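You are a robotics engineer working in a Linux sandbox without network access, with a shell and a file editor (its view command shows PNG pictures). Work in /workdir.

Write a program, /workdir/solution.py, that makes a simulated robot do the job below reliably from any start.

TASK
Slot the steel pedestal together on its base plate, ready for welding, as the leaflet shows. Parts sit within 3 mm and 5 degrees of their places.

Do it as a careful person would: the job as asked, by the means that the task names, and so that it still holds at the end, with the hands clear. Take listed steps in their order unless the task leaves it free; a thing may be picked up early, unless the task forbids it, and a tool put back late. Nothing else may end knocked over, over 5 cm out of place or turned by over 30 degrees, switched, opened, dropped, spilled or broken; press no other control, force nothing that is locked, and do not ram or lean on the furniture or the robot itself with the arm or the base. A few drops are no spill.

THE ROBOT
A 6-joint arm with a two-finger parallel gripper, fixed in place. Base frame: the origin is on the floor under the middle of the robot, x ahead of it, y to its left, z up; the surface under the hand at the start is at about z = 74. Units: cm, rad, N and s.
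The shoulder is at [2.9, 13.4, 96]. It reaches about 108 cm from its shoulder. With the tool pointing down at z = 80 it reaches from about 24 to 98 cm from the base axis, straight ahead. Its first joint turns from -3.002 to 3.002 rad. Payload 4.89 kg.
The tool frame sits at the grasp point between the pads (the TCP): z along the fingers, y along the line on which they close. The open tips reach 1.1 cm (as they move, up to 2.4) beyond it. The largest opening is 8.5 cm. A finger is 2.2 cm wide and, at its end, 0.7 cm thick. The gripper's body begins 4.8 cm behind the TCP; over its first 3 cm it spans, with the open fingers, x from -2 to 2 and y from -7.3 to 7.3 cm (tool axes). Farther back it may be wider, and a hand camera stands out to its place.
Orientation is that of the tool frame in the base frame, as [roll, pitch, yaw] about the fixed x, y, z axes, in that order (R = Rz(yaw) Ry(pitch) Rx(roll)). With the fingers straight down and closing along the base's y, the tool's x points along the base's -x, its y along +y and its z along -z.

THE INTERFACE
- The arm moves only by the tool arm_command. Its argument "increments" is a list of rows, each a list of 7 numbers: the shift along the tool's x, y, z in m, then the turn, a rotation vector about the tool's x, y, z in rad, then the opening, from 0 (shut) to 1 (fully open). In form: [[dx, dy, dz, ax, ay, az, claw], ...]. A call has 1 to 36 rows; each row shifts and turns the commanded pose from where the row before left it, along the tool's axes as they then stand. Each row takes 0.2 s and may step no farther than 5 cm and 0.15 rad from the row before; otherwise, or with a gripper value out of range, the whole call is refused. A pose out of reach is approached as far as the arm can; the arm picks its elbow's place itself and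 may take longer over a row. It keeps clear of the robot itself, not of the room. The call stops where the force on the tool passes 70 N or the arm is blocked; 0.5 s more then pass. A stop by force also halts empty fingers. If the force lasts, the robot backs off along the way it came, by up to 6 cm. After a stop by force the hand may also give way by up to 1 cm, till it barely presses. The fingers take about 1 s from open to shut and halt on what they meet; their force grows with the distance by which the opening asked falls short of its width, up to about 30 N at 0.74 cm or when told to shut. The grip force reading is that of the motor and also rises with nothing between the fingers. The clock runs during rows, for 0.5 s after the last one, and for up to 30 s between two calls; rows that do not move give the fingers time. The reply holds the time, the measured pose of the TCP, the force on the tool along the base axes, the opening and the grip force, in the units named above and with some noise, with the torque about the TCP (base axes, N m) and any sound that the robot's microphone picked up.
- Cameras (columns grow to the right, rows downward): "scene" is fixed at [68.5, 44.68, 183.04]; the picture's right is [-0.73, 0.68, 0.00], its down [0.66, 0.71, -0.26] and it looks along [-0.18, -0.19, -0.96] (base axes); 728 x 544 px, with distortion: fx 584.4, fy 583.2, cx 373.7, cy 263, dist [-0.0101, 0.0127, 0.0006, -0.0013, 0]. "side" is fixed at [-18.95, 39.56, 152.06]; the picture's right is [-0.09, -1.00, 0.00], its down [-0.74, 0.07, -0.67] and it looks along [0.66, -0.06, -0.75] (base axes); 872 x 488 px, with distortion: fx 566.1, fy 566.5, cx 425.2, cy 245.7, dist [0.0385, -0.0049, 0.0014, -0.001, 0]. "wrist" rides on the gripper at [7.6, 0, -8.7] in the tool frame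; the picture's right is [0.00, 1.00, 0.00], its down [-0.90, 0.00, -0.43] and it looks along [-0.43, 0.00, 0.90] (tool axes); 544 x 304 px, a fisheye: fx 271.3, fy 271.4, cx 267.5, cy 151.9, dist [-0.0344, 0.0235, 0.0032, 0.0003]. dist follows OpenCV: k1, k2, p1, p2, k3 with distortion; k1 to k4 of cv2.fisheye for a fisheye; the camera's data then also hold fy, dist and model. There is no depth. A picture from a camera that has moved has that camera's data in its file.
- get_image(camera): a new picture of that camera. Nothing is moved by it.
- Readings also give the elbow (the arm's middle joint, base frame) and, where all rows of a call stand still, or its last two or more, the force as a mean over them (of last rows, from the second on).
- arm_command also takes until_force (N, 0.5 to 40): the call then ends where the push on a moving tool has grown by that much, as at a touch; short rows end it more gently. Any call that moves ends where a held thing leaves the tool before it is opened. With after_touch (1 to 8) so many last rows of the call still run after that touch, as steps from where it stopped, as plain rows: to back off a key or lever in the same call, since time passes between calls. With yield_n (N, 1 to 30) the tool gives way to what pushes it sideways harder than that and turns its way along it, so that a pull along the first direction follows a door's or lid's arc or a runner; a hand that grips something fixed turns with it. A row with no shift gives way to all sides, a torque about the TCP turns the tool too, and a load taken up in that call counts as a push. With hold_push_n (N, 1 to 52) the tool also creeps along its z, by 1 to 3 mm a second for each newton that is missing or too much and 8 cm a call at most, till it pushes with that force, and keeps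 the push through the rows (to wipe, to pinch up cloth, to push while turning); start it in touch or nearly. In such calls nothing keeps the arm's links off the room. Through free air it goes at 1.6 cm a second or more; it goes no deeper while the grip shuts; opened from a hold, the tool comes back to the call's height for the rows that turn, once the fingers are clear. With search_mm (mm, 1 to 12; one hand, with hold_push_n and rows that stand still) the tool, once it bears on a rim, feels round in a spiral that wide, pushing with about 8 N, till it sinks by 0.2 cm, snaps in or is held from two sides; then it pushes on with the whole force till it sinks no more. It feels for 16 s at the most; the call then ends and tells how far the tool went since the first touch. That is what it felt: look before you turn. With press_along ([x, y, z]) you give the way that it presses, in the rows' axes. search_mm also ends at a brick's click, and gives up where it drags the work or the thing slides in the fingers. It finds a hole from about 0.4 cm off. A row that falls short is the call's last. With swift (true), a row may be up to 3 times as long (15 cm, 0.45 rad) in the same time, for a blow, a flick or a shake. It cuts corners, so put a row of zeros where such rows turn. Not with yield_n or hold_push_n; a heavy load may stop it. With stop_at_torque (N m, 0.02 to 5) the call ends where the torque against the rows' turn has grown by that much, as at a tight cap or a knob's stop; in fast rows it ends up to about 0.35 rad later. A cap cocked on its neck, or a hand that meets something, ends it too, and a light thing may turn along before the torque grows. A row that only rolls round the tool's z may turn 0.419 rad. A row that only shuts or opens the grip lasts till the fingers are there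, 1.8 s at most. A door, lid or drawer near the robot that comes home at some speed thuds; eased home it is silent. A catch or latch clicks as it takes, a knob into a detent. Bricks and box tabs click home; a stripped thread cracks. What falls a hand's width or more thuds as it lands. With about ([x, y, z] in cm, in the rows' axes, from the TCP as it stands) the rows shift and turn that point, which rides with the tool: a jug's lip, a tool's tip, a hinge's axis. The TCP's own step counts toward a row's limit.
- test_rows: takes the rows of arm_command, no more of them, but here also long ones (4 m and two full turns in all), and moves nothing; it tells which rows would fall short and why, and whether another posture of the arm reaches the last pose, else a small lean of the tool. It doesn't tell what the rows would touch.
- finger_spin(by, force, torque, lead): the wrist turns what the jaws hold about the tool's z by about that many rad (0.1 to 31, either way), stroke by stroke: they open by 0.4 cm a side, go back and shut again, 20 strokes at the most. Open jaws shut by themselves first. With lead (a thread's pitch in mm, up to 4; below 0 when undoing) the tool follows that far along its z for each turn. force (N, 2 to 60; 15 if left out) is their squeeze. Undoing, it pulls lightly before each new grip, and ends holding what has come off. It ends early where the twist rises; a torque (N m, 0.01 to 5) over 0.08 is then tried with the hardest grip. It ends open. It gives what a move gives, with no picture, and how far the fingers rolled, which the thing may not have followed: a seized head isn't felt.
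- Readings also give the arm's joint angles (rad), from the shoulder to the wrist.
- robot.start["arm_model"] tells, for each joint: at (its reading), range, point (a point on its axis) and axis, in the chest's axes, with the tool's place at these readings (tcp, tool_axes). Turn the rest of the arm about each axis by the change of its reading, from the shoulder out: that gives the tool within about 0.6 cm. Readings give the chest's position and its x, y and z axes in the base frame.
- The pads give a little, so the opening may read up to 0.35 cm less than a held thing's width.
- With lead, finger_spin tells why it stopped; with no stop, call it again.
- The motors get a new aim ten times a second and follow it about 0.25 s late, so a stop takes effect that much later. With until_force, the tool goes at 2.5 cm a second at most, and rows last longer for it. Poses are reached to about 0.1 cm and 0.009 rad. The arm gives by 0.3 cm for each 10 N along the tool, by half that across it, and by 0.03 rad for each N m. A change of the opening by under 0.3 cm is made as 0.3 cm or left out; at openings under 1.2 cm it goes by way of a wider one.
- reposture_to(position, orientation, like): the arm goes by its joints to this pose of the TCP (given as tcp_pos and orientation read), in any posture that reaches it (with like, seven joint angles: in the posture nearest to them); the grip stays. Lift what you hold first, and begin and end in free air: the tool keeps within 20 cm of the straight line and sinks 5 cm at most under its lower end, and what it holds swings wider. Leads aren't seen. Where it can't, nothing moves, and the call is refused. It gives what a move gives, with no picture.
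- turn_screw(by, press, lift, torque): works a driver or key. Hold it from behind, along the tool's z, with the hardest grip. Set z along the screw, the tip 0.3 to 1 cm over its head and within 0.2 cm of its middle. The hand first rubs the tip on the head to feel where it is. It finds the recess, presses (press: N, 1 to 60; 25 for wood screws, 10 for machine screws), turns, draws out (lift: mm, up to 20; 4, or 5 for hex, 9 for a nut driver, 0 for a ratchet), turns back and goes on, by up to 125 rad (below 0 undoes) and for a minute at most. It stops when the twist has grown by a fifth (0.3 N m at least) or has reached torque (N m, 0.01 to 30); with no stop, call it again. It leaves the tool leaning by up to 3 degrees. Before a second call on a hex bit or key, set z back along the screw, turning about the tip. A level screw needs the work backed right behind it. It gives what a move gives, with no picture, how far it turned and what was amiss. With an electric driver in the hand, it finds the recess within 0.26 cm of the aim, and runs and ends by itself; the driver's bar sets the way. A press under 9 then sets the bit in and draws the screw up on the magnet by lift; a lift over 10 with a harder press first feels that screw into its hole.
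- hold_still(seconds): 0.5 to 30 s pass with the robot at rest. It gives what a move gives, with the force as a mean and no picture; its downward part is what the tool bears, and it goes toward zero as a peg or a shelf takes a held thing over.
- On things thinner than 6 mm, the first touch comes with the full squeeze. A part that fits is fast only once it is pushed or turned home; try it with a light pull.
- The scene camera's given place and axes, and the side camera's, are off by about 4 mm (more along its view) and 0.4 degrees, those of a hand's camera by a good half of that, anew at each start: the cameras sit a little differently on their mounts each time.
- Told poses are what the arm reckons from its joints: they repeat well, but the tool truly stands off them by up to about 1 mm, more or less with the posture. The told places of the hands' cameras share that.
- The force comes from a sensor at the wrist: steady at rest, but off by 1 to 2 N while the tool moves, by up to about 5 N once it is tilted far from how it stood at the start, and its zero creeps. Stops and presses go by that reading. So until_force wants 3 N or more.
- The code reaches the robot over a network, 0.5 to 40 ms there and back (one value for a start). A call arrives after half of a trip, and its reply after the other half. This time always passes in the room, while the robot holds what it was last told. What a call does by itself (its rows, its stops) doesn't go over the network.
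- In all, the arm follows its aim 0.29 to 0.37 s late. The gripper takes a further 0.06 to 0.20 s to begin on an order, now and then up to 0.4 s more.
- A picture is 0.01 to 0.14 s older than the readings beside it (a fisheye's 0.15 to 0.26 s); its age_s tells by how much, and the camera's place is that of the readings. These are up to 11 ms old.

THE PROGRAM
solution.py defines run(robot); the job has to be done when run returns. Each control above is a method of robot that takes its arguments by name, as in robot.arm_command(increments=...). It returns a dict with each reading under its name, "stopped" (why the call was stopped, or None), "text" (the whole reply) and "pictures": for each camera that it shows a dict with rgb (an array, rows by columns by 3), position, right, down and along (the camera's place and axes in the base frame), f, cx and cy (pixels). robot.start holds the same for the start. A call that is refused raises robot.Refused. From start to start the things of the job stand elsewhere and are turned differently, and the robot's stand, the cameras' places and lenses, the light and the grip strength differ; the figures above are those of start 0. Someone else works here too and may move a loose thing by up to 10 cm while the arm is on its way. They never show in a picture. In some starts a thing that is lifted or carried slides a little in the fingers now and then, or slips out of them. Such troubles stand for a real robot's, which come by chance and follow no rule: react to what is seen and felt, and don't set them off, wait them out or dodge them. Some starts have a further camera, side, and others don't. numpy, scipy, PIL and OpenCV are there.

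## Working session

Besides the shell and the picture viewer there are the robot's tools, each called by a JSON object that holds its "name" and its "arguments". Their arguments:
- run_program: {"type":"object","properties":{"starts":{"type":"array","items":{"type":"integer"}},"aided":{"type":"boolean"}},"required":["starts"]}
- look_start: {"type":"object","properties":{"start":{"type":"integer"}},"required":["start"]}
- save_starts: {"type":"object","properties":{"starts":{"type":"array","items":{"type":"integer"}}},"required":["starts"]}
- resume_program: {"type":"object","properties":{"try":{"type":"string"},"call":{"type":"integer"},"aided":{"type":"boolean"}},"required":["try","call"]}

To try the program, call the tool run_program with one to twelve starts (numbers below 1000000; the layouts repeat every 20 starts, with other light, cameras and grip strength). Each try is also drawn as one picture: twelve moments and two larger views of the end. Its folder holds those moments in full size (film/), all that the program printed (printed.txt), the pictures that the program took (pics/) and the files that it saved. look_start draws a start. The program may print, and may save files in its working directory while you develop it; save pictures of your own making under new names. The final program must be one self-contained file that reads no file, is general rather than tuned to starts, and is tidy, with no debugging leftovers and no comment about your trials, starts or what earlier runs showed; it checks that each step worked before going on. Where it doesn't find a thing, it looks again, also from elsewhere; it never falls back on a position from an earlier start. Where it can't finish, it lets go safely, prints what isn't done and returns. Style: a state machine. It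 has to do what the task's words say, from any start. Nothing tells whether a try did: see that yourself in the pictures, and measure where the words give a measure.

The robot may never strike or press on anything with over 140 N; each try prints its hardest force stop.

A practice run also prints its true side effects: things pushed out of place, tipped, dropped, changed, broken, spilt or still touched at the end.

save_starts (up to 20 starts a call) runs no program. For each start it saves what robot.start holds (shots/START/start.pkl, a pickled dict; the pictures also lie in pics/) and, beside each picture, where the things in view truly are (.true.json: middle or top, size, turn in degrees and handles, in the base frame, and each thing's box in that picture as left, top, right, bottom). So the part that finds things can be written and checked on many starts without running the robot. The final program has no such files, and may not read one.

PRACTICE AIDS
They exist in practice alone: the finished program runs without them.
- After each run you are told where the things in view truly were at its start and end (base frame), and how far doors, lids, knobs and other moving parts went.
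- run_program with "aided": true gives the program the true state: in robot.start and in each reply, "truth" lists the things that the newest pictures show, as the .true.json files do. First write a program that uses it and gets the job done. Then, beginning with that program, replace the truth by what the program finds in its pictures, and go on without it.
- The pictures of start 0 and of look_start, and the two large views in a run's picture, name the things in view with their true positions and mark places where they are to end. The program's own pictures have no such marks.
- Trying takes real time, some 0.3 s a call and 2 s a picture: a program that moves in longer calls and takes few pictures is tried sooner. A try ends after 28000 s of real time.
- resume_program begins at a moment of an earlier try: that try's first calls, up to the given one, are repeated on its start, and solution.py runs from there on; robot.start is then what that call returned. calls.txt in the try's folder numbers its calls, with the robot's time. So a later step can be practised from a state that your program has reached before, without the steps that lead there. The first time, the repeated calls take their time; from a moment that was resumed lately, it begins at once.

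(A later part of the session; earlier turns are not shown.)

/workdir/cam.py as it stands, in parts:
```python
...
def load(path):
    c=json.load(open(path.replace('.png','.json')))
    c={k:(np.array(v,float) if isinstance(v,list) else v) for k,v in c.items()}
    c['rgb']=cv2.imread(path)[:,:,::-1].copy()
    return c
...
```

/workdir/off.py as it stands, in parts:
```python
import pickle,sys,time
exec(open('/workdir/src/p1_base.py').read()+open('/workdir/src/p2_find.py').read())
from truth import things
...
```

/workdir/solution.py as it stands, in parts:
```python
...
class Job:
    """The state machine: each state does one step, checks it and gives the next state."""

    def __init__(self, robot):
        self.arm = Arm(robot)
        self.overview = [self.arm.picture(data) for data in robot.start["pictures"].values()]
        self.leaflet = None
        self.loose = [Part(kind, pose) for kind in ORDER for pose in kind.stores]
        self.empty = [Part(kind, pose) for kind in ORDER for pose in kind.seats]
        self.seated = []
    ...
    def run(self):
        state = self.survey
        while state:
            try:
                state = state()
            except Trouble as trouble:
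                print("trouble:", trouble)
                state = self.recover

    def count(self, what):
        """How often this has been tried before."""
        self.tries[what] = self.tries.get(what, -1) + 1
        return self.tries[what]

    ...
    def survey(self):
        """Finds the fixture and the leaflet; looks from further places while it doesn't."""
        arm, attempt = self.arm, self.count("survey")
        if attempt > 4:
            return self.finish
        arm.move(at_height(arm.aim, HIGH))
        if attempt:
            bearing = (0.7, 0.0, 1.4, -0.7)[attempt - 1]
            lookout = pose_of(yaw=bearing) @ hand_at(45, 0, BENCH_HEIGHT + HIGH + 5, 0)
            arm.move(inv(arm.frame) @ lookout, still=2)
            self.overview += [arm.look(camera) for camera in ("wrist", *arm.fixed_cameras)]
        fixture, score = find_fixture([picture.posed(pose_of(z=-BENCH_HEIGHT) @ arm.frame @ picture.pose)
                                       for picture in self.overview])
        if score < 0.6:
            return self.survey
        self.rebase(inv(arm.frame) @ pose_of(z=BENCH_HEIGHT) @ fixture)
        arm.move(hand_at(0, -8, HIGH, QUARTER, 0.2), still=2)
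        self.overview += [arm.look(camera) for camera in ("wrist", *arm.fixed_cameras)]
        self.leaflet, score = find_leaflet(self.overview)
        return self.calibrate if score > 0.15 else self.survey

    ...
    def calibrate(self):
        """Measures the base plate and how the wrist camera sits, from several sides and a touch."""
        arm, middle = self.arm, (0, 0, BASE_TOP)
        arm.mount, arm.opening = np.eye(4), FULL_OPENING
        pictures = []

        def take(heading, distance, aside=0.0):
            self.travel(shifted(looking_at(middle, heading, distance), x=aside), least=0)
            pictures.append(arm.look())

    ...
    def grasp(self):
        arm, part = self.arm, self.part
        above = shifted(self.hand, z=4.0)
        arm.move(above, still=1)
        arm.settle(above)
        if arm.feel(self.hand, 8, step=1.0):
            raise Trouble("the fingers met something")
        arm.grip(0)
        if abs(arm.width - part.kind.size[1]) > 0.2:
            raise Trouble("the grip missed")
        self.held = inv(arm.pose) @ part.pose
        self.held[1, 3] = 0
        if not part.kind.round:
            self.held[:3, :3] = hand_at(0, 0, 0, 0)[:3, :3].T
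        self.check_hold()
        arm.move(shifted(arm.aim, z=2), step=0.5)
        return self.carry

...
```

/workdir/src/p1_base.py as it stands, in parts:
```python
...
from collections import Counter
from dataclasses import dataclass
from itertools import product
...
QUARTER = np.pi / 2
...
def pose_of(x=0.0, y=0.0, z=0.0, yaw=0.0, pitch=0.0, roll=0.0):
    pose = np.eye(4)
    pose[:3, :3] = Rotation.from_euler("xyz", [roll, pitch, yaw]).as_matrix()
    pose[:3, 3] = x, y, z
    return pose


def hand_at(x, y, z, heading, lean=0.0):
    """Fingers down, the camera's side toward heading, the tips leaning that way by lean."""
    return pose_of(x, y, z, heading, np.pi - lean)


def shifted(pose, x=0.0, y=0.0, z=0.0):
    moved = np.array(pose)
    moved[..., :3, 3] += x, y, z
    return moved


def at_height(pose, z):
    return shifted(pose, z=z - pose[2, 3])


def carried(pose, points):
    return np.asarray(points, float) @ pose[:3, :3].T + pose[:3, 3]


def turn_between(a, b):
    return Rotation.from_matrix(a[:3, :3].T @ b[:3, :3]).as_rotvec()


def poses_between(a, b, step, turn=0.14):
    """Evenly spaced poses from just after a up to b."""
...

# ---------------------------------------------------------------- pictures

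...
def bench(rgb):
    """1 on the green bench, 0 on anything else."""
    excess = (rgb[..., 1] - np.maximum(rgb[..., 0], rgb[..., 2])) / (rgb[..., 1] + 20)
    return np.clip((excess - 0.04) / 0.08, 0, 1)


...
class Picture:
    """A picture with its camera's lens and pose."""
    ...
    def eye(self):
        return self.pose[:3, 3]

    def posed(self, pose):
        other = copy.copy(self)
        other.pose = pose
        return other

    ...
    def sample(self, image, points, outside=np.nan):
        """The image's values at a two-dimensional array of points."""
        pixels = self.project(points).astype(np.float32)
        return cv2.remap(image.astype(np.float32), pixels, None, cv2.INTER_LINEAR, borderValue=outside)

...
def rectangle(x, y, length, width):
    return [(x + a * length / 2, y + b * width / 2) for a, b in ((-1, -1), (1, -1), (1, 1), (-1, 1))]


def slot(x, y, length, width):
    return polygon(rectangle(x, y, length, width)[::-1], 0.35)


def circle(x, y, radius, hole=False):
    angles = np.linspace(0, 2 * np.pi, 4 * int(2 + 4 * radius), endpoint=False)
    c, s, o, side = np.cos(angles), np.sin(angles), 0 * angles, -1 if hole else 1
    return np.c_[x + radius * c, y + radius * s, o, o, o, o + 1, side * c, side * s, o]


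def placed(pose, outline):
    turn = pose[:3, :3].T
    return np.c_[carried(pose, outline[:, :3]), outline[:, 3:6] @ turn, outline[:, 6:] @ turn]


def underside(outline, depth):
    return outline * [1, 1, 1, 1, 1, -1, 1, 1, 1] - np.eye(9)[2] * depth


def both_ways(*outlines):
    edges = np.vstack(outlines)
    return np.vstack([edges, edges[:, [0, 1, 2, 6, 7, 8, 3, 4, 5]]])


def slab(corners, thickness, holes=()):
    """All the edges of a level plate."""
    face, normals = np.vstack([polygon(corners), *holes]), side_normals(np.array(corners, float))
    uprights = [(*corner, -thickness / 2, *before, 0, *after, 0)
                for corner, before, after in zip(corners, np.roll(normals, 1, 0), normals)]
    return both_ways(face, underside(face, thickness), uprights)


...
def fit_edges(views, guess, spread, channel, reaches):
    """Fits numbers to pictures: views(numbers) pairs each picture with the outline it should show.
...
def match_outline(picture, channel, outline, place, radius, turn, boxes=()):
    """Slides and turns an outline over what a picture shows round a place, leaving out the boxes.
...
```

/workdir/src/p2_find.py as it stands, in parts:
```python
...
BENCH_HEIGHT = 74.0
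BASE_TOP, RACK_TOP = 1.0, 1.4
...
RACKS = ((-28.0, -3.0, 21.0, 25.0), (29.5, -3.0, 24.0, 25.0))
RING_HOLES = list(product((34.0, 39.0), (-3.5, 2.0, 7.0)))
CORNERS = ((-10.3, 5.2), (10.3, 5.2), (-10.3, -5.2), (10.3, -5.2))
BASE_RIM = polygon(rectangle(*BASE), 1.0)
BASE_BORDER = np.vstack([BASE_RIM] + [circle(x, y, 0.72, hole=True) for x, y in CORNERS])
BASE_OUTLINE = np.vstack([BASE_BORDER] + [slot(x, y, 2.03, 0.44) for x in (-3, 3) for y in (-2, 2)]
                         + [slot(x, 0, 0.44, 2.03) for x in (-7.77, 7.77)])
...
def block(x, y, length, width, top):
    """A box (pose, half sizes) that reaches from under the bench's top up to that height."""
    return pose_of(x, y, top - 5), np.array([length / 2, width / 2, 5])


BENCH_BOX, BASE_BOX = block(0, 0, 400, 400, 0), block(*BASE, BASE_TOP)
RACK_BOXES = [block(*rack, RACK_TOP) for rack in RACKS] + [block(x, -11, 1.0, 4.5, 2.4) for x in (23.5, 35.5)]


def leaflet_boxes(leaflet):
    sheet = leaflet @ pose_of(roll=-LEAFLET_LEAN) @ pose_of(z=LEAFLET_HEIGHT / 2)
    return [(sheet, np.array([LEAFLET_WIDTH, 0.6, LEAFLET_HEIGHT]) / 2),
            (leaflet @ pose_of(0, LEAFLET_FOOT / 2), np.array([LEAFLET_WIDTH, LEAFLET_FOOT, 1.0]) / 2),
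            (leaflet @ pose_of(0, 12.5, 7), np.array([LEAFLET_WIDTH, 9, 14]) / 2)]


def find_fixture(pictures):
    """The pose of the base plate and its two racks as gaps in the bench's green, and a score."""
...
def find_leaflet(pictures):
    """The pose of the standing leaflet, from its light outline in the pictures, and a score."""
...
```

View /workdir/v/c.png

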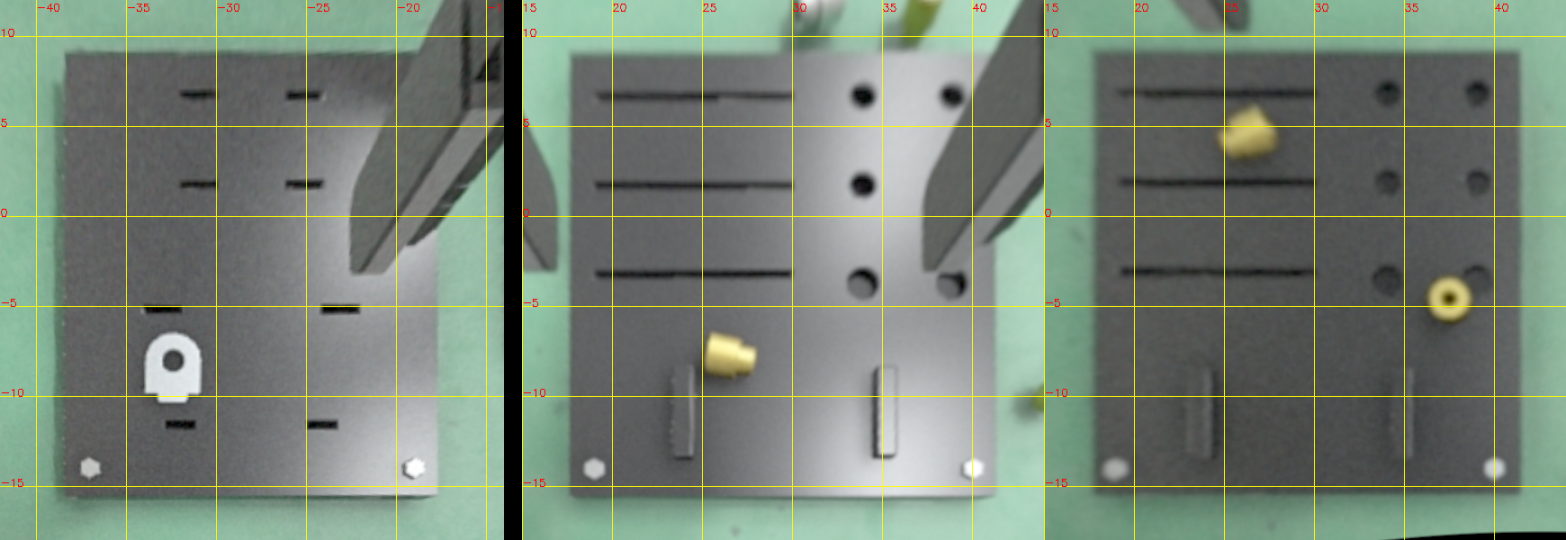

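```bash
cd /workdir && python3 - <<'EOF'
s=open('src/p2_find.py').read()
s=s.replace('''RACK_BOXES = [block(*rack, RACK_TOP) for rack in RACKS] + [block(x, -11, 1.0, 4.5, 2.4) for x in (23.5, 35.5)]
''','''RACK_BOXES = ([block(*rack, RACK_TOP) for rack in RACKS] + [block(x, -11, 1.2, 5.0, 2.4) for x in (24, 35)]
              + [block(x, -14, 1.2, 1.2, 1.9) for x in (-37, -19, 19, 40)])
''').replace("RING_HOLES = list(product((34.0, 39.0), (-3.5, 2.0, 7.0)))\n","")
open('src/p2_find.py','w').write(s)
EOF
cat > src/p3_parts.py <<'EOF'


# ---------------------------------------------------------------- the parts

UPRIGHT, LYING, UPSIDE_DOWN = 0.0, QUARTER, np.pi    # the ways to rest, as tilts about a part's x
FULL_OPENING = 8.5


def finger_reach(opening):
    """How far the fingertips stand beyond the TCP: they swing forward as they close."""
    return 2.4 - 5.715 + np.sqrt(5.715 ** 2 - (opening / 2 - 0.6) ** 2)


@dataclass(eq=False)
class Grip:
    tips: np.ndarray         # where the fingertips end up, with the tool's axes, in the part's frame
    width: float
    cost: float = 0.0
    shallow: bool = False    # it holds only if the tips go right down to what the part lies on

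    @property
    def hand(self):
        return self.tips @ pose_of(z=-finger_reach(self.width))

    @property
    def opening(self):
        return self.width + (1.0 if self.shallow else 1.5)


@dataclass(eq=False)
class Kind:
    name: str
    edges: np.ndarray
    rests: tuple
    grips: list
    seats: list
    stores: list
    depth: float             # how far it sinks into its opening
    spins: int = 2           # in how many positions round its z it looks the same

    def __post_init__(self):
        self.low, self.high = self.edges[:, :3].min(0), self.edges[:, :3].max(0)
        self.centre = (self.low + self.high) / 2
        self.turns = np.array([pose_of(yaw=2 * np.pi * i / self.spins) for i in range(self.spins)])

    def resting(self, rest):
        """Its pose when it rests that way on the bench, over the origin."""
        pose = pose_of(roll=rest) @ pose_of(*-self.centre)
        return shifted(pose, z=-carried(pose, self.edges[:, :3])[:, 2].min())

    def outline(self, pose):
        """The edges of the faces that look upward in that pose, and so are lighter than the rest."""
        face, beyond = self.edges[:, 3:6] @ pose[2, :3], self.edges[:, 6:] @ pose[2, :3]
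        return self.edges[(face > 0.45) & (face - beyond > 0.35)]


def plate(name, right_half, spans, seats, stores, depth, holes=()):
    """An upright plate, from the corners of its right half going up.

    It is pinched from above. Lying flat, it is taken by its edges at one of the spans (x, height).
    """
    corners = right_half + [(-x, z) for x, z in right_half[::-1]]
    edges = placed(pose_of(y=-0.2, roll=QUARTER), slab(corners, 0.4, holes))
    length, height = np.ptp(corners, axis=0)
    pinch = min(3.2, height - 0.8)
    grips = [Grip(hand_at(x, 0, -reach, 0), 0.4, abs(x) / 3 + (pinch - reach) / 2)
             for x in (0, -length / 5, length / 5) for reach in (pinch, 1.6)]
    across = [(x, -span / 2, 0, span) for x, span in spans] + [(0, -2.2, QUARTER, length)] * bool(length < 7)
    grips += [Grip(pose_of(x, 0, z, roll=-QUARTER) @ hand_at(0, 0, -0.18, heading + flip), span, abs(x) / 5 + heading / 4, True)
              for x, z, heading, span in across for flip in (0, np.pi)]
    return Kind(name, edges, (UPRIGHT, LYING), grips, seats, stores, depth)


def ring(name, radius, spigot, bore, seats):
    """A bored head on a spigot. Lying on its side, it is posed with its y upward."""
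    flanks = [(side * (radius if z > -1.6 else spigot), 0, z, 0, 1, 0, side, 0, 0)
              for side in (-1, 1) for z in np.arange(-0.1, -2.5, -0.2)]
    top, end, hole = circle(0, 0, radius - 0.03), circle(0, 0, spigot), circle(0, 0, bore, hole=True)
    edges = np.vstack([both_ways(top, underside(top, 1.6), underside(end, 2.5)), hole, underside(hole, 2.5), flanks])
    straight = [(hand_at(0, 0, -1.35, 0), 2 * radius, 0), (hand_at(0, 0, -0.8, 0), 2 * radius, 0.6),
                (hand_at(0, 0, -0.3, 0, np.pi), 2 * radius, 0), (hand_at(0.55, 0, -0.8, 0, QUARTER), 2 * radius, 0),
                (hand_at(0.55, 0, -0.8, 0, -QUARTER) @ pose_of(z=1.1, x=0) @ np.eye(4), 2 * radius, 0)][:4]
    straight += [(hand_at(0.55, 0, -1.25, 0, QUARTER) @ pose_of(yaw=QUARTER), 2.5, 0.5)]
    grips = [Grip(tips @ pose_of(yaw=flip) @ pose_of(x), width, cost + abs(x))
             for tips, width, cost in straight for flip in (0, np.pi) for x in (0, -0.5, 0.5)]
    grips += [Grip(hand_at(0, 0, 0, 0, lean) @ pose_of(z=1.35 - abs(lean)), 2 * radius) for lean in (-0.3, 0.2, 0.4)]
    grips += [Grip(hand_at(radius - 0.92, 0, z, 0, lean) @ pose_of(yaw=flip), 2 * radius)
              for z, lean in ((-1.4, QUARTER / 2), (-0.88, 3 * QUARTER / 2)) for flip in (0, np.pi)]
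    return Kind(name, edges, (UPRIGHT, LYING, UPSIDE_DOWN), grips, seats, [], 0.9, spins=36)


WEB = plate("long web",
            [(2, -5), (2, -5.9), (4, -5.9), (4, -5), (7.5, -5), (7.5, 0), (5.72, 0), (5.72, -2.5), (5.28, -2.5),
             (5.28, 0), (3.55, 0), (3.55, 0.5), (1.95, 0.5), (1.95, 0), (0.22, 0), (0.22, -2.5)],
            [(0, 5), (-5.6, 5), (5.6, 5)],
            [pose_of(0, y, 6.0) for y in (2, -2)], [pose_of(-28, y, 6.4) for y in (2, 7)], 0.9)
RIB = plate("cross rib", [(1.78, -5), (1.78, -2.5), (2.22, -2.5), (2.22, -5), (5.5, -5), (5.5, -3.75), (2.9, 0)],
            [(0, 5), (-2, 5), (2, 5)],
            [pose_of(x, 0, 6.0, QUARTER) for x in (0, -5.5, 5.5)], [pose_of(24.5, y, 5.4) for y in (-3, 2, 7)], 2.5)
END_PLATE = plate("end plate", [(1, -5.9), (1, -5), (2.9, -5), (2.9, 0)], [(0, 5.9), (-2.3, 5), (2.3, 5)],
                  [pose_of(x, 0, 6.0, QUARTER) for x in (7.77, -7.77)], [pose_of(x, -5, 6.4) for x in (-23, -33)], 0.9)
TOP_PLATE = Kind("top plate",
                 slab(rectangle(0, 0, 17, 5.6), 0.5,
                      [slot(x, y, 1.63, 0.43) for x in (-2.75, 2.75) for y in (-2, 2)]
                      + [slot(x, 0, 0.43, 1.64) for x in (-7, 7)] + [circle(x, 0, 0.87, hole=True) for x in (-2.75, 2.75)]),
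                 (UPRIGHT,),
                 [Grip(hand_at(x, 0, -reach, 0), 5.6, abs(x) / 2 - reach, reach < 0.5)
                  for x in (1.7, -1.7, 3.8, -3.8, 7, -7) for reach in (1.05, 0.48)],
                 [pose_of(0, 0, 6.5)], [pose_of(29.5, -11, 2.9)], 0.5)
BUSH = ring("wide bush", 1.25, 0.83, 0.5, [pose_of(x, 0, 8.1) for x in (-2.75, 2.75)])
LUG = plate("lifting lug",
            [(0.8, -3.8), (0.8, -3.3), (1.5, -3.3)]
            + [(1.5 * np.cos(a), 1.5 * np.sin(a) - 1.5) for a in np.radians(np.arange(0, 90, 12))], [(0, 3.8)],
            [pose_of(x, 0, 9.8, QUARTER) for x in (7, -7)], [pose_of(x, -11.5, 4.7) for x in (-24, -32)], 0.5,
            [circle(0, -1.5, 0.62, hole=True)])
BOSS = ring("corner boss", 1.0, 0.66, 0.4, [pose_of(x, y, 2.6) for x, y in CORNERS])
ORDER, RINGS = (WEB, RIB, END_PLATE, TOP_PLATE, BUSH, LUG, BOSS), (BUSH, BOSS)


@dataclass(eq=False)
class Part:
    kind: Kind
    pose: np.ndarray

    @property
    def middle(self):
        return carried(self.pose, self.kind.centre)

    @property
    def bottom(self):
        return carried(self.pose, self.kind.edges[:, :3])[:, 2].min()

    @property
    def box(self):
        return self.pose @ pose_of(*self.kind.centre), (self.kind.high - self.kind.low) / 2

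    @property
    def rest(self):
        tilt = np.arccos(np.clip(self.pose[2, 2], -1, 1))
        return min(self.kind.rests, key=lambda rest: abs(rest - tilt))

    def moved(self, x=0.0, y=0.0, z=0.0, yaw=0.0, pitch=0.0, roll=0.0):
        """The part shifted, and turned about its middle."""
        middle = self.middle
        return Part(self.kind, pose_of(*middle + (x, y, z), yaw, pitch, roll) @ shifted(self.pose, *-middle))

    def levelled(self):
        """The part resting squarely, if that is within what a measurement may be off."""
        yaw = np.arctan2(self.pose[1, 0], self.pose[0, 0])
        level = Part(self.kind, pose_of(yaw=yaw) @ self.kind.resting(self.rest))
        level = level.moved(*self.middle - level.middle)
        gaps = carried(level.pose, self.kind.edges[:, :3]) - carried(self.pose, self.kind.edges[:, :3])
        return level if norm(gaps, axis=1).max() < 0.3 else self

    def sits_at(self, pose):
        turn = min(norm(turn_between(self.pose @ turn, pose)) for turn in self.kind.turns)
        return norm(self.middle - Part(self.kind, pose).middle) < 0.45 and turn < 0.15


# ---------------------------------------------------------------- finding parts

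ANY_WAY, ON_THE_LEVEL = (1, 1, 1, 0.2, 0.1, 0.1), (0.5, 0.5, 0, 0.05, 0, 0)


def measure(pictures, part, spread):
    """The part as fitted to the pictures from where it is expected, and the share of it that was seen."""
    outline = part.kind.outline(part.pose)

    def views(numbers):
        expected = placed(part.moved(*numbers).pose, outline)
        return [(picture, expected) for picture in pictures]

    numbers, share = fit_edges(views, np.zeros(6), spread, bright_metal, (5, 3, 2, 1.5))
    return part.moved(*numbers), share


def looks_yellow(picture, part):
    outline = placed(part.pose, part.kind.outline(part.pose))
    inside = (outline[:, :3] - 0.2 * outline[:, 6:])[None]
    red, blue = (picture.sample(picture.rgb[..., i], inside, 0).mean() for i in (0, 2))
    return red - blue > 0.2 * (red + 10)


def sightings(picture, kind, place, radius, boxes):
    """What looks like such a part round a place, apart from the boxes: (score, part), best first."""
    found = []
    for rest in kind.rests:
        pose = shifted(kind.resting(rest), z=place[2])
        turn = 2 * np.pi if rest == LYING else 0 if kind in RINGS else np.pi
        fits = match_outline(picture, bright_metal, placed(pose, kind.outline(pose)), place, radius, turn, boxes)
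        found += [(score, Part(kind, shift @ pose)) for score, shift in fits]
    found = [(score, part) for score, part in found if looks_yellow(picture, part) == (kind is BOSS)]
    return sorted(found, key=lambda sighting: -sighting[0])


def identify(pictures, kind, place, boxes):
    """The part of that kind that the pictures agree on round a place, or None."""
    seen = sorted((sighting for picture in pictures for sighting in sightings(picture, kind, place, 4.5, boxes)),
                  key=lambda sighting: -sighting[0])
    fits = [measure(pictures, part, ANY_WAY) for rest in kind.rests
            for part in [part for _, part in seen if part.rest == rest][:4]]
    fits = [(part, share) for part, share in fits
            if part.bottom > -0.45 and share > (0.5 if kind in RINGS and part.rest == LYING else 0.65)]
    return max(fits, key=lambda fit: fit[1])[0] if fits else None
EOF
python3 - <<'EOF'
s=open('/workdir/src/p3_parts.py').read()
a=s.index("    straight = [(hand_at(0, 0, -1.35"); b=s.index("    grips = [Grip(tips @ pose_of(yaw=flip) @ pose_of(x)")
s=s[:a]+'''    straight = [(hand_at(0, 0, -1.35, 0), 2 * radius, 0), (hand_at(0, 0, -0.8, 0), 2 * radius, 0.6),
                (hand_at(0, 0, -0.3, 0, np.pi), 2 * radius, 0), (hand_at(0.55, 0, -0.8, 0, QUARTER), 2 * radius, 0),
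                (hand_at(0.55, 0, -1.25, 0, QUARTER) @ pose_of(yaw=QUARTER), 2.5, 0.5)]
'''+s[b:]
open('/workdir/src/p3_parts.py','w').write(s)
EOF
cat > src/p4_arm.py <<'EOF'


# ---------------------------------------------------------------- the arm

WRIST_CAMERA, WRIST_VIEW = np.array([7.6, 0, -8.7]), np.array([-0.43, 0, 0.9])
FIRST_AXIS, SHOULDER_OFFSET, WRIST_LINK, HAND_LENGTH = np.array([6.0, 0, 96]), 13.4, 10.0, 24.2


class Trouble(Exception):
    """A step did not go as planned."""


def row_between(a, b):
    return [*(inv(a) @ b)[:3, 3] / 100, *turn_between(a, b)]


class Arm:
    """The robot's arm and cameras, spoken to in the work frame."""

    def __init__(self, robot):
        self.robot = robot
        self.reading = robot.start
        self.frame = pose_of(z=BENCH_HEIGHT)
        self.mount = np.eye(4)
        self.bias = np.zeros(3)
        self.eyes = []
        self.aim = self.pose
        self.opening = min(self.width, FULL_OPENING)
        self.fixed_cameras = [name for name in robot.start["pictures"] if name != "wrist"]

    @property
    def told(self):
        return pose_of(*self.reading["tcp_pos"], *self.reading["orientation"][::-1])

    @property
    def pose(self):
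        return inv(self.frame) @ shifted(self.told, *self.bias)

    @property
    def width(self):
        return self.reading["width"]

    def rebase(self, change):
        self.frame = self.frame @ change
        self.aim = inv(change) @ self.aim

    # ---- what it can reach

    def posture(self, poses):
        """How far out from the shoulder and how far over it the forearm ends, and the last joint's angle."""
        poses = self.frame @ poses
        x, y, z = (poses[..., :3, i] for i in range(3))
        wrist = poses[..., :3, 3] - HAND_LENGTH * z - FIRST_AXIS
        bearing = (np.arctan2(wrist[..., 1], wrist[..., 0])
                   - np.arcsin(np.minimum(1, SHOULDER_OFFSET / norm(wrist[..., :2], axis=-1))))
        outward = np.stack([np.cos(bearing), np.sin(bearing), 0 * bearing], -1)
        link = np.cross(np.cross([0, 0, 1], outward), z)
        end = wrist + WRIST_LINK * link / (norm(link, axis=-1, keepdims=True) + 1e-9)
        return (end * outward).sum(-1), end[..., 2], np.arctan2(-(link * y).sum(-1), (link * x).sum(-1))

    def twist(self, poses):
        return self.posture(poses)[2]

    def reaches(self, poses):
        out, up, twist = self.posture(poses)
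        return (out > 10) & (np.hypot(out, up) < 78.5) & (abs(twist) < 2.85)

    def turning(self, start, goal, shares):
        """Poses that far from start to goal, turned the way round that the last joint allows."""
        roll = self.twist(goal) - self.twist(start)
        swing = turn_between(start, goal @ pose_of(yaw=-roll))
        poses = start + np.multiply.outer(shares, goal - start)
        turns = Rotation.from_rotvec(np.outer(shares, swing)) * Rotation.from_rotvec(np.outer(shares, [0, 0, roll]))
        poses[:, :3, :3] = start[:3, :3] @ turns.as_matrix()
        return poses

    def can_visit(self, *goals):
        """Asks the robot whether it could go through these poses."""
        poses = [self.aim]
        for goal in goals:
            poses += list(self.turning(poses[-1], goal, np.arange(1, 6) / 5))
        rows = [[*map(float, row_between(a, b)), 0.0] for a, b in zip(poses, poses[1:])]
        try:
            return not self.robot.test_rows(increments=rows).get("would fall short")
        except self.robot.Refused:
            return False

    # ---- seeing

    def picture(self, data):
        picture = Picture(data)
        return picture.posed(inv(self.frame) @ picture.pose)

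    def look(self, camera="wrist"):
        data = self.robot.get_image(camera=camera)["pictures"][camera]
        picture = self.picture(data)
        if camera != "wrist":
            return picture
        self.eyes.append((self.told, np.array(data["position"])))
        return picture.posed(picture.pose @ self.mount)

    def find_bias(self):
        """How far the TCP's readings lie, sideways, from where the wrist camera's places put it."""
        terms = np.vstack([np.c_[told[:2, :3], np.eye(2)] for told, _ in self.eyes] + [[0, 0, 1, 0, 0]])
        gaps = np.concatenate([eye[:2] - told[:2, 3] for told, eye in self.eyes] + [WRIST_CAMERA[2:]])
        self.bias[:2] = np.linalg.lstsq(terms, gaps, rcond=None)[0][3:]

    # ---- moving

    def send(self, goals, step, still=0, **options):
        """Runs rows through these poses; gives why they were stopped, or None."""
        rows, claw = [], float(np.clip(self.opening / FULL_OPENING, 0, 1))
        for goal in goals:
            for pose in poses_between(self.aim, goal, step):
                rows.append([*map(float, row_between(self.aim, pose)), claw])
                self.aim = pose
        rows += [[0.0] * 6 + [claw]] * still
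        for first in range(0, len(rows), 36):
            try:
                self.reading = self.robot.arm_command(increments=rows[first:first + 36], **options)
            except self.robot.Refused as refusal:
                self.aim = self.pose
                raise Trouble(refusal)
            if self.reading["stopped"]:
                self.aim = self.pose
                return self.reading["stopped"]
        return None

    def move(self, *goals, step=4.0, still=0):
        """Goes through free air by way of these poses."""
        stopped = self.send(goals, step, still)
        pose = self.pose
        gap, turn = self.aim[:3, 3] - pose[:3, 3], turn_between(pose, self.aim)
        if stopped or norm(gap) > 2.0 or norm(turn) > 0.2:
            self.aim = pose
            raise Trouble(stopped or "the arm fell short of its aim")
        self.aim = shifted(pose, *np.clip(gap, -0.07, 0.07))
        self.aim[:3, :3] = pose[:3, :3] @ Rotation.from_rotvec(np.clip(turn, -0.005, 0.005)).as_matrix()

    def feel(self, goal, force, step=0.25):
        """Goes slowly toward a pose; tells whether a touch stopped it."""
        stopped = self.send([goal], step, until_force=force)
        if stopped and "left the tool" in stopped:
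            raise Trouble(stopped)
        return bool(stopped)

    def settle(self, goal):
        """Corrects what the last move left between the hand and this pose."""
        for _ in range(3):
            turned = norm(turn_between(self.pose, goal)) > 0.006
            if not turned and abs(self.pose[:2, 3] - goal[:2, 3]).max() < 0.045:
                break
            self.aim = self.pose if turned else shifted(self.aim, *(self.pose - self.aim)[:3, 3])
            self.move(goal, still=1)

    def grip(self, opening):
        self.opening = opening
        self.send([], 1.0, still=3)
EOF
cat > src/p5_plan.py <<'EOF'


# ---------------------------------------------------------------- room for the hand

LOAD_FLOOR, TRAVEL, HIGH = 3.2, 15.5, 36.0
RELEASE_GAP = 0.9
SCOOP_SLOPE, SCOOP_OPENING, SCOOP_DEPTH = np.radians(40), 2.4, 1.05
SPOTS = [(-28, -1.5, RACK_TOP), (-28, 4.5, RACK_TOP), (24.5, -0.5, RACK_TOP), (24.5, 4.5, RACK_TOP),
         (0, -14, 0), (29.5, -11, 2.4)]


def hand_spheres(*openings):
    """Balls (x, y, z, radius) in the tool frame that cover the hand at these openings."""
    side = []
    for opening in openings:
        half, tip = opening / 2, finger_reach(opening)
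        side += ([(x, half + 0.35, tip - z, 0.35) for x in (-0.75, 0, 0.75) for z in (0.35, 0.9)]
                 + [(x, half + 0.6, tip - z, 0.6) for x in (-0.5, 0.5) for z in (1.6, 2.4, 3.2)]
                 + [(x, half + 1.9, tip - 5.3, 1.3) for x in (-0.7, 0.7)]
                 + [(0, y, z, 2.0) for y in (1.5, 4.1 + 0.28 * half) for z in (-6.3, -8.5)])
    body = ([(0, 0, z, 4.5) for z in (-10, -14, -18)]
            + [(0, 0, -24, 7.0), (8.2, 0, -10, 2.3), (5, 0, -12, 2.2), (-4.8, 0, -11.5, 3.0)])
    return np.array(side + [(x, -y, z, radius) for x, y, z, radius in side] + body)


def part_spheres(kind, pose=np.eye(4)):
    """Balls that cover a part in that pose."""
    axes = [np.linspace(low + 0.2, high - 0.2, int((high - low) / 1.2 + 1.5)) for low, high in zip(kind.low, kind.high)]
    points = carried(pose, list(product(*axes)))
    return np.c_[points, np.full(len(points), 0.2)]


def clearance(poses, spheres, boxes):
    """For each pose, the least gap between the balls that ride on it and the boxes (pose, half sizes)."""
    centres = spheres[:, :3] @ poses[:, :3, :3].transpose(0, 2, 1) + poses[:, None, :3, 3]
    least = np.full(len(poses), np.inf)
    for pose, half in boxes:
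        beyond = abs((centres - pose[:3, 3]) @ pose[:3, :3]) - half
        gaps = norm(np.maximum(beyond, 0), axis=-1) + np.minimum(beyond.max(-1), 0) - spheres[:, 3]
        least = np.minimum(least, gaps.min(-1))
    return least


def looking_at(point, heading, distance, lean=0.0):
    """The hand's pose that has the point in the middle of the wrist picture."""
    return hand_at(*point, heading, lean) @ pose_of(*(-WRIST_VIEW * distance - WRIST_CAMERA))


def raised(part, angle):
    """The pose of a flat plate whose top edge has been raised by that angle, about its bottom edge."""
    hinge = pose_of(0, part.kind.low[1], part.kind.low[2])
    return part.pose @ hinge @ pose_of(roll=-angle) @ inv(hinge)


def scoop_poses(part, grip):
    """The hand with one finger under a flat plate's top edge, and where it has lifted that edge."""
    pinch = shifted(grip.hand, z=-SCOOP_DEPTH - grip.tips[2, 3])
    under = pose_of(y=-0.2, roll=-SCOOP_SLOPE) @ pose_of(y=SCOOP_OPENING / 2 - 0.1)
    return part.pose @ under @ pinch, raised(part, SCOOP_SLOPE) @ pinch


def ledges(kind):
    """Flat poses on the racks in which a plate's top edge sticks out over the bench."""
    flat = kind.resting(LYING)
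    flat = shifted(flat, y=-flat[1, 3] - (1.3 if kind is LUG else 1.5), z=RACK_TOP)
    poses = []
    for (x, y, *sides), quarter in product(RACKS, range(4)):
        along, across = np.roll(sides, quarter)
        play = along / 2 - min(kind.high[0] + 0.5, 5.5)
        poses += [pose_of(x, y, 0, quarter * QUARTER) @ shifted(flat, offset, -across / 2)
                  for offset in np.linspace(-play, play, 7)]
    return poses


@dataclass
class Plan:
    grip: Grip
    goal: Part
    scoop: bool = False


class Planner:
    """Knows what stands where, and finds grips, places and ways that leave the hand room."""

    def __init__(self, arm):
        self.arm = arm
        self.leaflet = None
        self.base = np.eye(4)
        self.loose = [Part(kind, pose) for kind in ORDER for pose in kind.stores]
        self.empty = [Part(kind, pose) for kind in ORDER for pose in kind.seats]
        self.seated = []

    def move_base(self, base):
        for seat in self.empty + self.seated:
            seat.pose = base @ inv(self.base) @ seat.pose
        self.base = base

    def fixtures(self):
        return [BENCH_BOX, (self.base @ BASE_BOX[0], BASE_BOX[1]), *RACK_BOXES]

    def obstacles(self, but=None):
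        parts = [part.box for part in self.loose + self.seated if part is not but]
        return self.fixtures() + leaflet_boxes(self.leaflet) + parts

    def known_above(self, level, but=None):
        """The boxes of the known things that would hide or mimic a part resting at that level."""
        return leaflet_boxes(self.leaflet) + [part.box for part in self.loose + self.seated
                                              if part is not but and part.pose[2, 3] > level + 0.5]

    def support(self, x, y):
        """The height of the bench, base plate or rack at that place."""
        return max(pose[2, 3] + half[2] for pose, half in self.fixtures()
                   if (abs(carried(inv(pose), (x, y, 0))[:2]) < half[:2]).all())

    def rate(self, hands, spheres, part=None):
        """How well these poses suit the hand; minus infinity for those that it can't take."""
        arm, merits = self.arm, np.full(len(hands), -np.inf)
        lean = np.arccos(np.clip(-hands[:, 2, 2], -1, 1))
        which = np.flatnonzero((lean < 1.0) & arm.reaches(hands) & arm.reaches(shifted(hands, z=8)))
        hands = shifted(hands[which], z=0.2)
        room = np.minimum(clearance(hands, spheres, self.obstacles(part)),
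                          clearance(hands, spheres, leaflet_boxes(self.leaflet)) - 1.0)
        merits[which] = np.where(room > 0.12, np.minimum(room, 0.8) - lean[which] - 0.1 * abs(arm.twist(hands)), -np.inf)
        return merits

    # ---- grips and goals

    def plan(self, part):
        """A grip and a goal for the part: its seat if it can be, else a rest that is nearer to that."""
        kind, seats = part.kind, [seat for seat in self.empty if seat.kind is part.kind]
        flat = part.rest == LYING and kind not in RINGS
        grip = flat and self.scoop_grip(part)
        if grip:
            plan = self.pair(Part(kind, raised(part, QUARTER)), [(0, grip)], seats, part)
            if plan:
                return Plan(plan.grip, plan.goal, scoop=True)
        picks = []
        for grip in kind.grips:
            merits = self.rate(part.pose @ kind.turns @ grip.hand, hand_spheres(grip.opening, grip.width), part)
            if merits.max() > -np.inf:
                picks.append((merits.max() - grip.cost, replace(grip, tips=kind.turns[merits.argmax()] @ grip.tips)))
        better = (self.free(part, ledges(kind)) if flat else
                  self.spots(part, part.rest - QUARTER) if part.rest != UPRIGHT else seats)
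        return self.pair(part, picks, better, part, flat) or self.pair(part, picks, self.spots(part, part.rest), part)

    def free(self, part, poses, margin=0.1):
        """The part in those of the poses where it would touch nothing but what it rests on."""
        room = clearance(shifted(np.array(poses), z=0.2), part_spheres(part.kind), self.obstacles(part))
        others = [other.box for other in self.loose + self.seated if other is not part]
        apart = clearance(np.array(poses), part_spheres(part.kind), others)
        return [Part(part.kind, pose) for pose, *gaps in zip(poses, room, apart) if gaps[0] > 0.1 and gaps[1] > margin]

    def spots(self, part, rest):
        """Places with room all round where the part could be put down that way."""
        poses = [pose_of(x, y, z, yaw) @ part.kind.resting(rest) for x, y, z in SPOTS
                 for yaw in np.radians((0, -45, 45, -90, 90) if rest == LYING else (0,))
                 if (z <= RACK_TOP or part.kind is TOP_PLATE) and np.hypot(*part.middle[:2] - (x, y)) > 2]
        return self.free(part, poses, margin=2.0)

    def pair(self, part, picks, goals, but, scoopable=False):
        """The best plan that takes the part with one of the picks (merit, grip) to one of the goals."""
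        if not goals:
            return None
        turns, options = part.kind.turns, []
        poses = np.array([goal.pose @ turns for goal in goals]).reshape(-1, 4, 4)
        ways = norm(poses[:, :3, 3] - part.pose[:3, 3], axis=1)
        for merit, grip in picks:
            merits = merit - ways / 200 + self.rate(poses @ grip.hand, hand_spheres(grip.width + RELEASE_GAP, grip.width), but)
            for goal, row in zip(goals, merits.reshape(len(goals), -1)):
                if row.max() > -np.inf:
                    options.append((row.max(), grip, goal, goal.pose @ turns[row.argmax()]))
        for _, grip, goal, pose in sorted(options, key=lambda option: -option[0]):
            if scoopable and not self.scoop_grip(goal, but):
                continue
            if self.arm.can_visit(part.pose @ grip.hand, pose @ grip.hand):
                goal.pose = pose
                return Plan(grip, goal)
        return None

    def scoop_grip(self, part, but=None):
        """The pinch with which a finger gets under the top edge of this flat plate, or None."""
        for turn in part.kind.turns:
            grip = replace(part.kind.grips[0], tips=turn @ part.kind.grips[0].tips)
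            under, lifted = scoop_poses(part, grip)
            hands = np.array([under @ pose_of(z=-4), under, lifted, raised(part, QUARTER) @ grip.hand])
            if self.rate(hands, hand_spheres(SCOOP_OPENING), but or part).min() > -np.inf and self.arm.can_visit(*hands):
                return grip
        return None

    # ---- views and ways

    def viewpoint(self, point, heading, distance):
        """A free pose from which the wrist camera looks at the point, as nearly as wished."""
        options = list(product((0, -0.3, 0.3, -0.7, 0.7), (0, 0.25, 0.5, 0.75), (0, 4, 9, 15)))
        hands = np.array([looking_at(point, heading + turn, distance + back, lean) for turn, lean, back in options])
        spheres = hand_spheres(FULL_OPENING)
        spheres[:, 3] += 1.5
        merits = self.rate(hands, spheres) - [abs(turn) + back / 12 for turn, _, back in options]
        return hands[merits.argmax()] if merits.max() > -np.inf else None

    def route(self, goal, least, part=None, held=None):
        """Poses that lead up, across and down to a goal. A load is kept low and is led round the pedestal."""
        arm, start = self.arm, self.arm.aim
        spheres, boxes = hand_spheres(arm.opening), self.obstacles(part if held is not None else None)
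        if held is not None:
            spheres = np.vstack([spheres, part_spheres(part.kind, held)])
            boxes.append(block(0, 0, 400, 400, LOAD_FLOOR))
        samples = arm.turning(start, goal, np.linspace(0, 1, 9))
        angle = sum(norm(turn_between(a, b)) for a, b in zip(samples, samples[1:]))

        def clear(poses):
            return (clearance(poses, spheres, boxes) > 1.0) & arm.reaches(poses)

        def over(pose):
            heights = np.arange(max(pose[2, 3], least), HIGH, 0.5)
            free = heights[clear(np.array([at_height(pose, z) for z in heights]).reshape(-1, 4, 4))]
            return free[0] if len(free) else max(pose[2, 3], HIGH)

        def along(corners, step):
            """Poses along a line of corners (x, y, z, share of the turn)."""
            points = []
            for a, b in zip(corners, corners[1:]):
                count = int(np.ceil(max(norm((b - a)[:3]) / step, (b - a)[3] * angle / 0.13)))
                points += list(np.linspace(a, b, count + 1)[1:])
            points = np.array(points or corners[-1:])
            poses = arm.turning(start, goal, points[:, 3])
            poses[:, :3, 3] = points[:, :3]
            return poses

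        def cost(corners):
            return norm(np.diff(corners[:, :3], axis=0), axis=1) @ (corners[1:, 2] + corners[:-1, 2]) ** 2

        (x0, y0, z0), (x1, y1, z1) = start[:3, 3], goal[:3, 3]
        near = max(0.0, 1 - 11 / (np.hypot(x1 - x0, y1 - y0) + 1e-6))
        ways = [[], [(x0 + near * (x1 - x0), y0 + near * (y1 - y0), near)]]
        for lane in (-12, 12):
            ways += [[(x0, lane, 0.3)], [(x1, lane, 1)], [(x0, lane, 0.3), (x1, lane, 1)]]
        first, last, routes = over(start), over(goal), []
        for level, way in product(np.arange(min(first, last), max(HIGH, first, last) + 2, 2.0), ways):
            corners = [(x0, y0, z0, 0), (x0, y0, max(first, level), 0), *((x, y, level, share) for x, y, share in way)]
            x, y, z, share = corners[-1]
            routes.append(np.array(corners + [(x, y, max(last, z), share), (x1, y1, max(last, level), 1), (x1, y1, z1, 1)]))
        routes.sort(key=cost)
        high = np.array([(x0, y0, z0, 0), (x0, y0, HIGH, 0), (x1, y1, HIGH, 1), (x1, y1, z1, 1)])
        return along(next((route for route in routes if clear(along(route[1:-1], 1.5)).all()), high), 3.0)
EOF
cat > src/p6_job.py <<'EOF'


# ---------------------------------------------------------------- the job

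MOST_SLIDE = 2.3
LOW_LEVEL, PEDESTAL_LEVEL = 0.7, 6.2
STRETCHES = [(x, y, LOW_LEVEL) for x in (-42, -20, 2, 24, 46) for y in (-13, 5, 21)] + [(0, 0, PEDESTAL_LEVEL)]


@dataclass(eq=False)
class Lead:
    """A place to look at: for a part of one kind, or with no kind for whatever is missing."""
    promise: float
    place: np.ndarray
    kind: Kind = None
    heading: float = QUARTER


class Job:
    """The state machine: each state does one step, checks it and gives the next state."""

    def __init__(self, robot):
        self.arm = Arm(robot)
        self.world = Planner(self.arm)
        self.overview = [self.arm.picture(data) for data in robot.start["pictures"].values()]
        self.leads = []
        self.given_up = []
        self.part = self.plan = self.held = self.lead = None
        self.tries = Counter()

    def run(self):
        state = self.survey
        while state:
            try:
                state = state()
            except Trouble as trouble:
                print("trouble:", trouble)
                state = self.recover
        for seat in self.world.empty:
            print(f"not done: a {seat.kind.name} is not in its place")

    def count(self, what):
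        """How often this has been tried before."""
        self.tries[what] += 1
        return self.tries[what] - 1

    # ---- helpers

    def travel(self, goal, least=0.0):
        self.arm.move(*self.world.route(goal, least, self.part, self.held), still=2)

    def view(self, place, headings, distance):
        """Pictures of a place from those of these sides that the arm can get to."""
        self.arm.opening, pictures = FULL_OPENING, []
        for heading in headings:
            hand = self.world.viewpoint(place, heading, distance)
            if hand is not None:
                self.travel(hand)
                pictures.append(self.arm.look())
        return pictures

    def missing(self, kind):
        return sum(seat.kind is kind for seat in self.world.empty) > sum(part.kind is kind for part in self.world.loose)

    def begin_search(self, near):
        """Lists the stretches of the bench to look over, the nearest first and each from three sides."""
        self.leads = [lead for lead in self.leads if lead.kind]
        self.leads += [Lead(promise - np.hypot(x - near[0], y - near[1]) / 1e4, np.array([x, y, z]), None, QUARTER + turn)
                       for x, y, z in STRETCHES for promise, turn in ((0.62, 0), (0.45, -0.8), (0.3, 0.8))]

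    def lose(self, *places):
        """Forgets where the present part is; it is looked for at these places first."""
        self.world.loose.remove(self.part)
        self.begin_search(places[0])
        self.leads += [Lead(1.0, np.array([x, y, LOW_LEVEL]), self.part.kind) for x, y, _ in places]
        self.part = self.held = None

    def find(self, kind, place, but=None):
        """Looks closely at a place from three sides; gives the part of that kind that lies there, or None."""
        world = self.world
        pictures = self.view(place + (0, 0, kind.resting(UPRIGHT)[2, 3] / 3), QUARTER + np.array([-0.9, 0, 0.9]), 23)
        part = len(pictures) > 1 and identify(pictures, kind, place, world.known_above(place[2], but))
        if not part or any(norm(part.middle - other.middle) < 1 for other in world.loose + world.seated if other is not but):
            return None
        store = next((pose for pose in kind.stores if part.sits_at(pose)), None)
        if store is not None:
            return Part(kind, store)
        part = part.levelled()
        gap = world.support(*part.middle[:2]) - part.bottom
        if abs(gap) < 0.3 and abs(part.pose[2, 2] - np.cos(part.rest)) < 1e-6:
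            part = part.moved(z=gap)
        return measure(pictures, part, ON_THE_LEVEL)[0]

    def follow_base(self, picture):
        """Measures the base plate, which lies loose; tells whether it was seen."""
        world = self.world

        def fit(base):
            numbers, share = fit_edges(
                lambda numbers: [(picture, placed(base @ pose_of(*numbers), BASE_BORDER))],
                (0, 0, BASE_TOP, 0), (0.5, 0.5, 0, 0.05), dull_steel, (5, 3, 2, 1.5))
            return shifted(base @ pose_of(*numbers), z=-BASE_TOP), share

        base, share = fit(world.base)
        if share < 0.25:
            rim = placed(shifted(world.base, *-world.base[:3, 3]) @ pose_of(z=BASE_TOP), BASE_RIM)
            fits = [fit(shift @ shifted(world.base, *-world.base[:3, 3]))
                    for _, shift in match_outline(picture, not_bench, rim, world.base[:3, 3], 11, np.pi)]
            base, share = max(fits, key=lambda fit: fit[1], default=(base, 0))
            if share < 0.5:
                return False
        seat = carried(inv(world.base), self.plan.goal.middle)
        if norm(carried(base, seat) - self.plan.goal.middle) > 0.08:
            world.move_base(base)
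        return True

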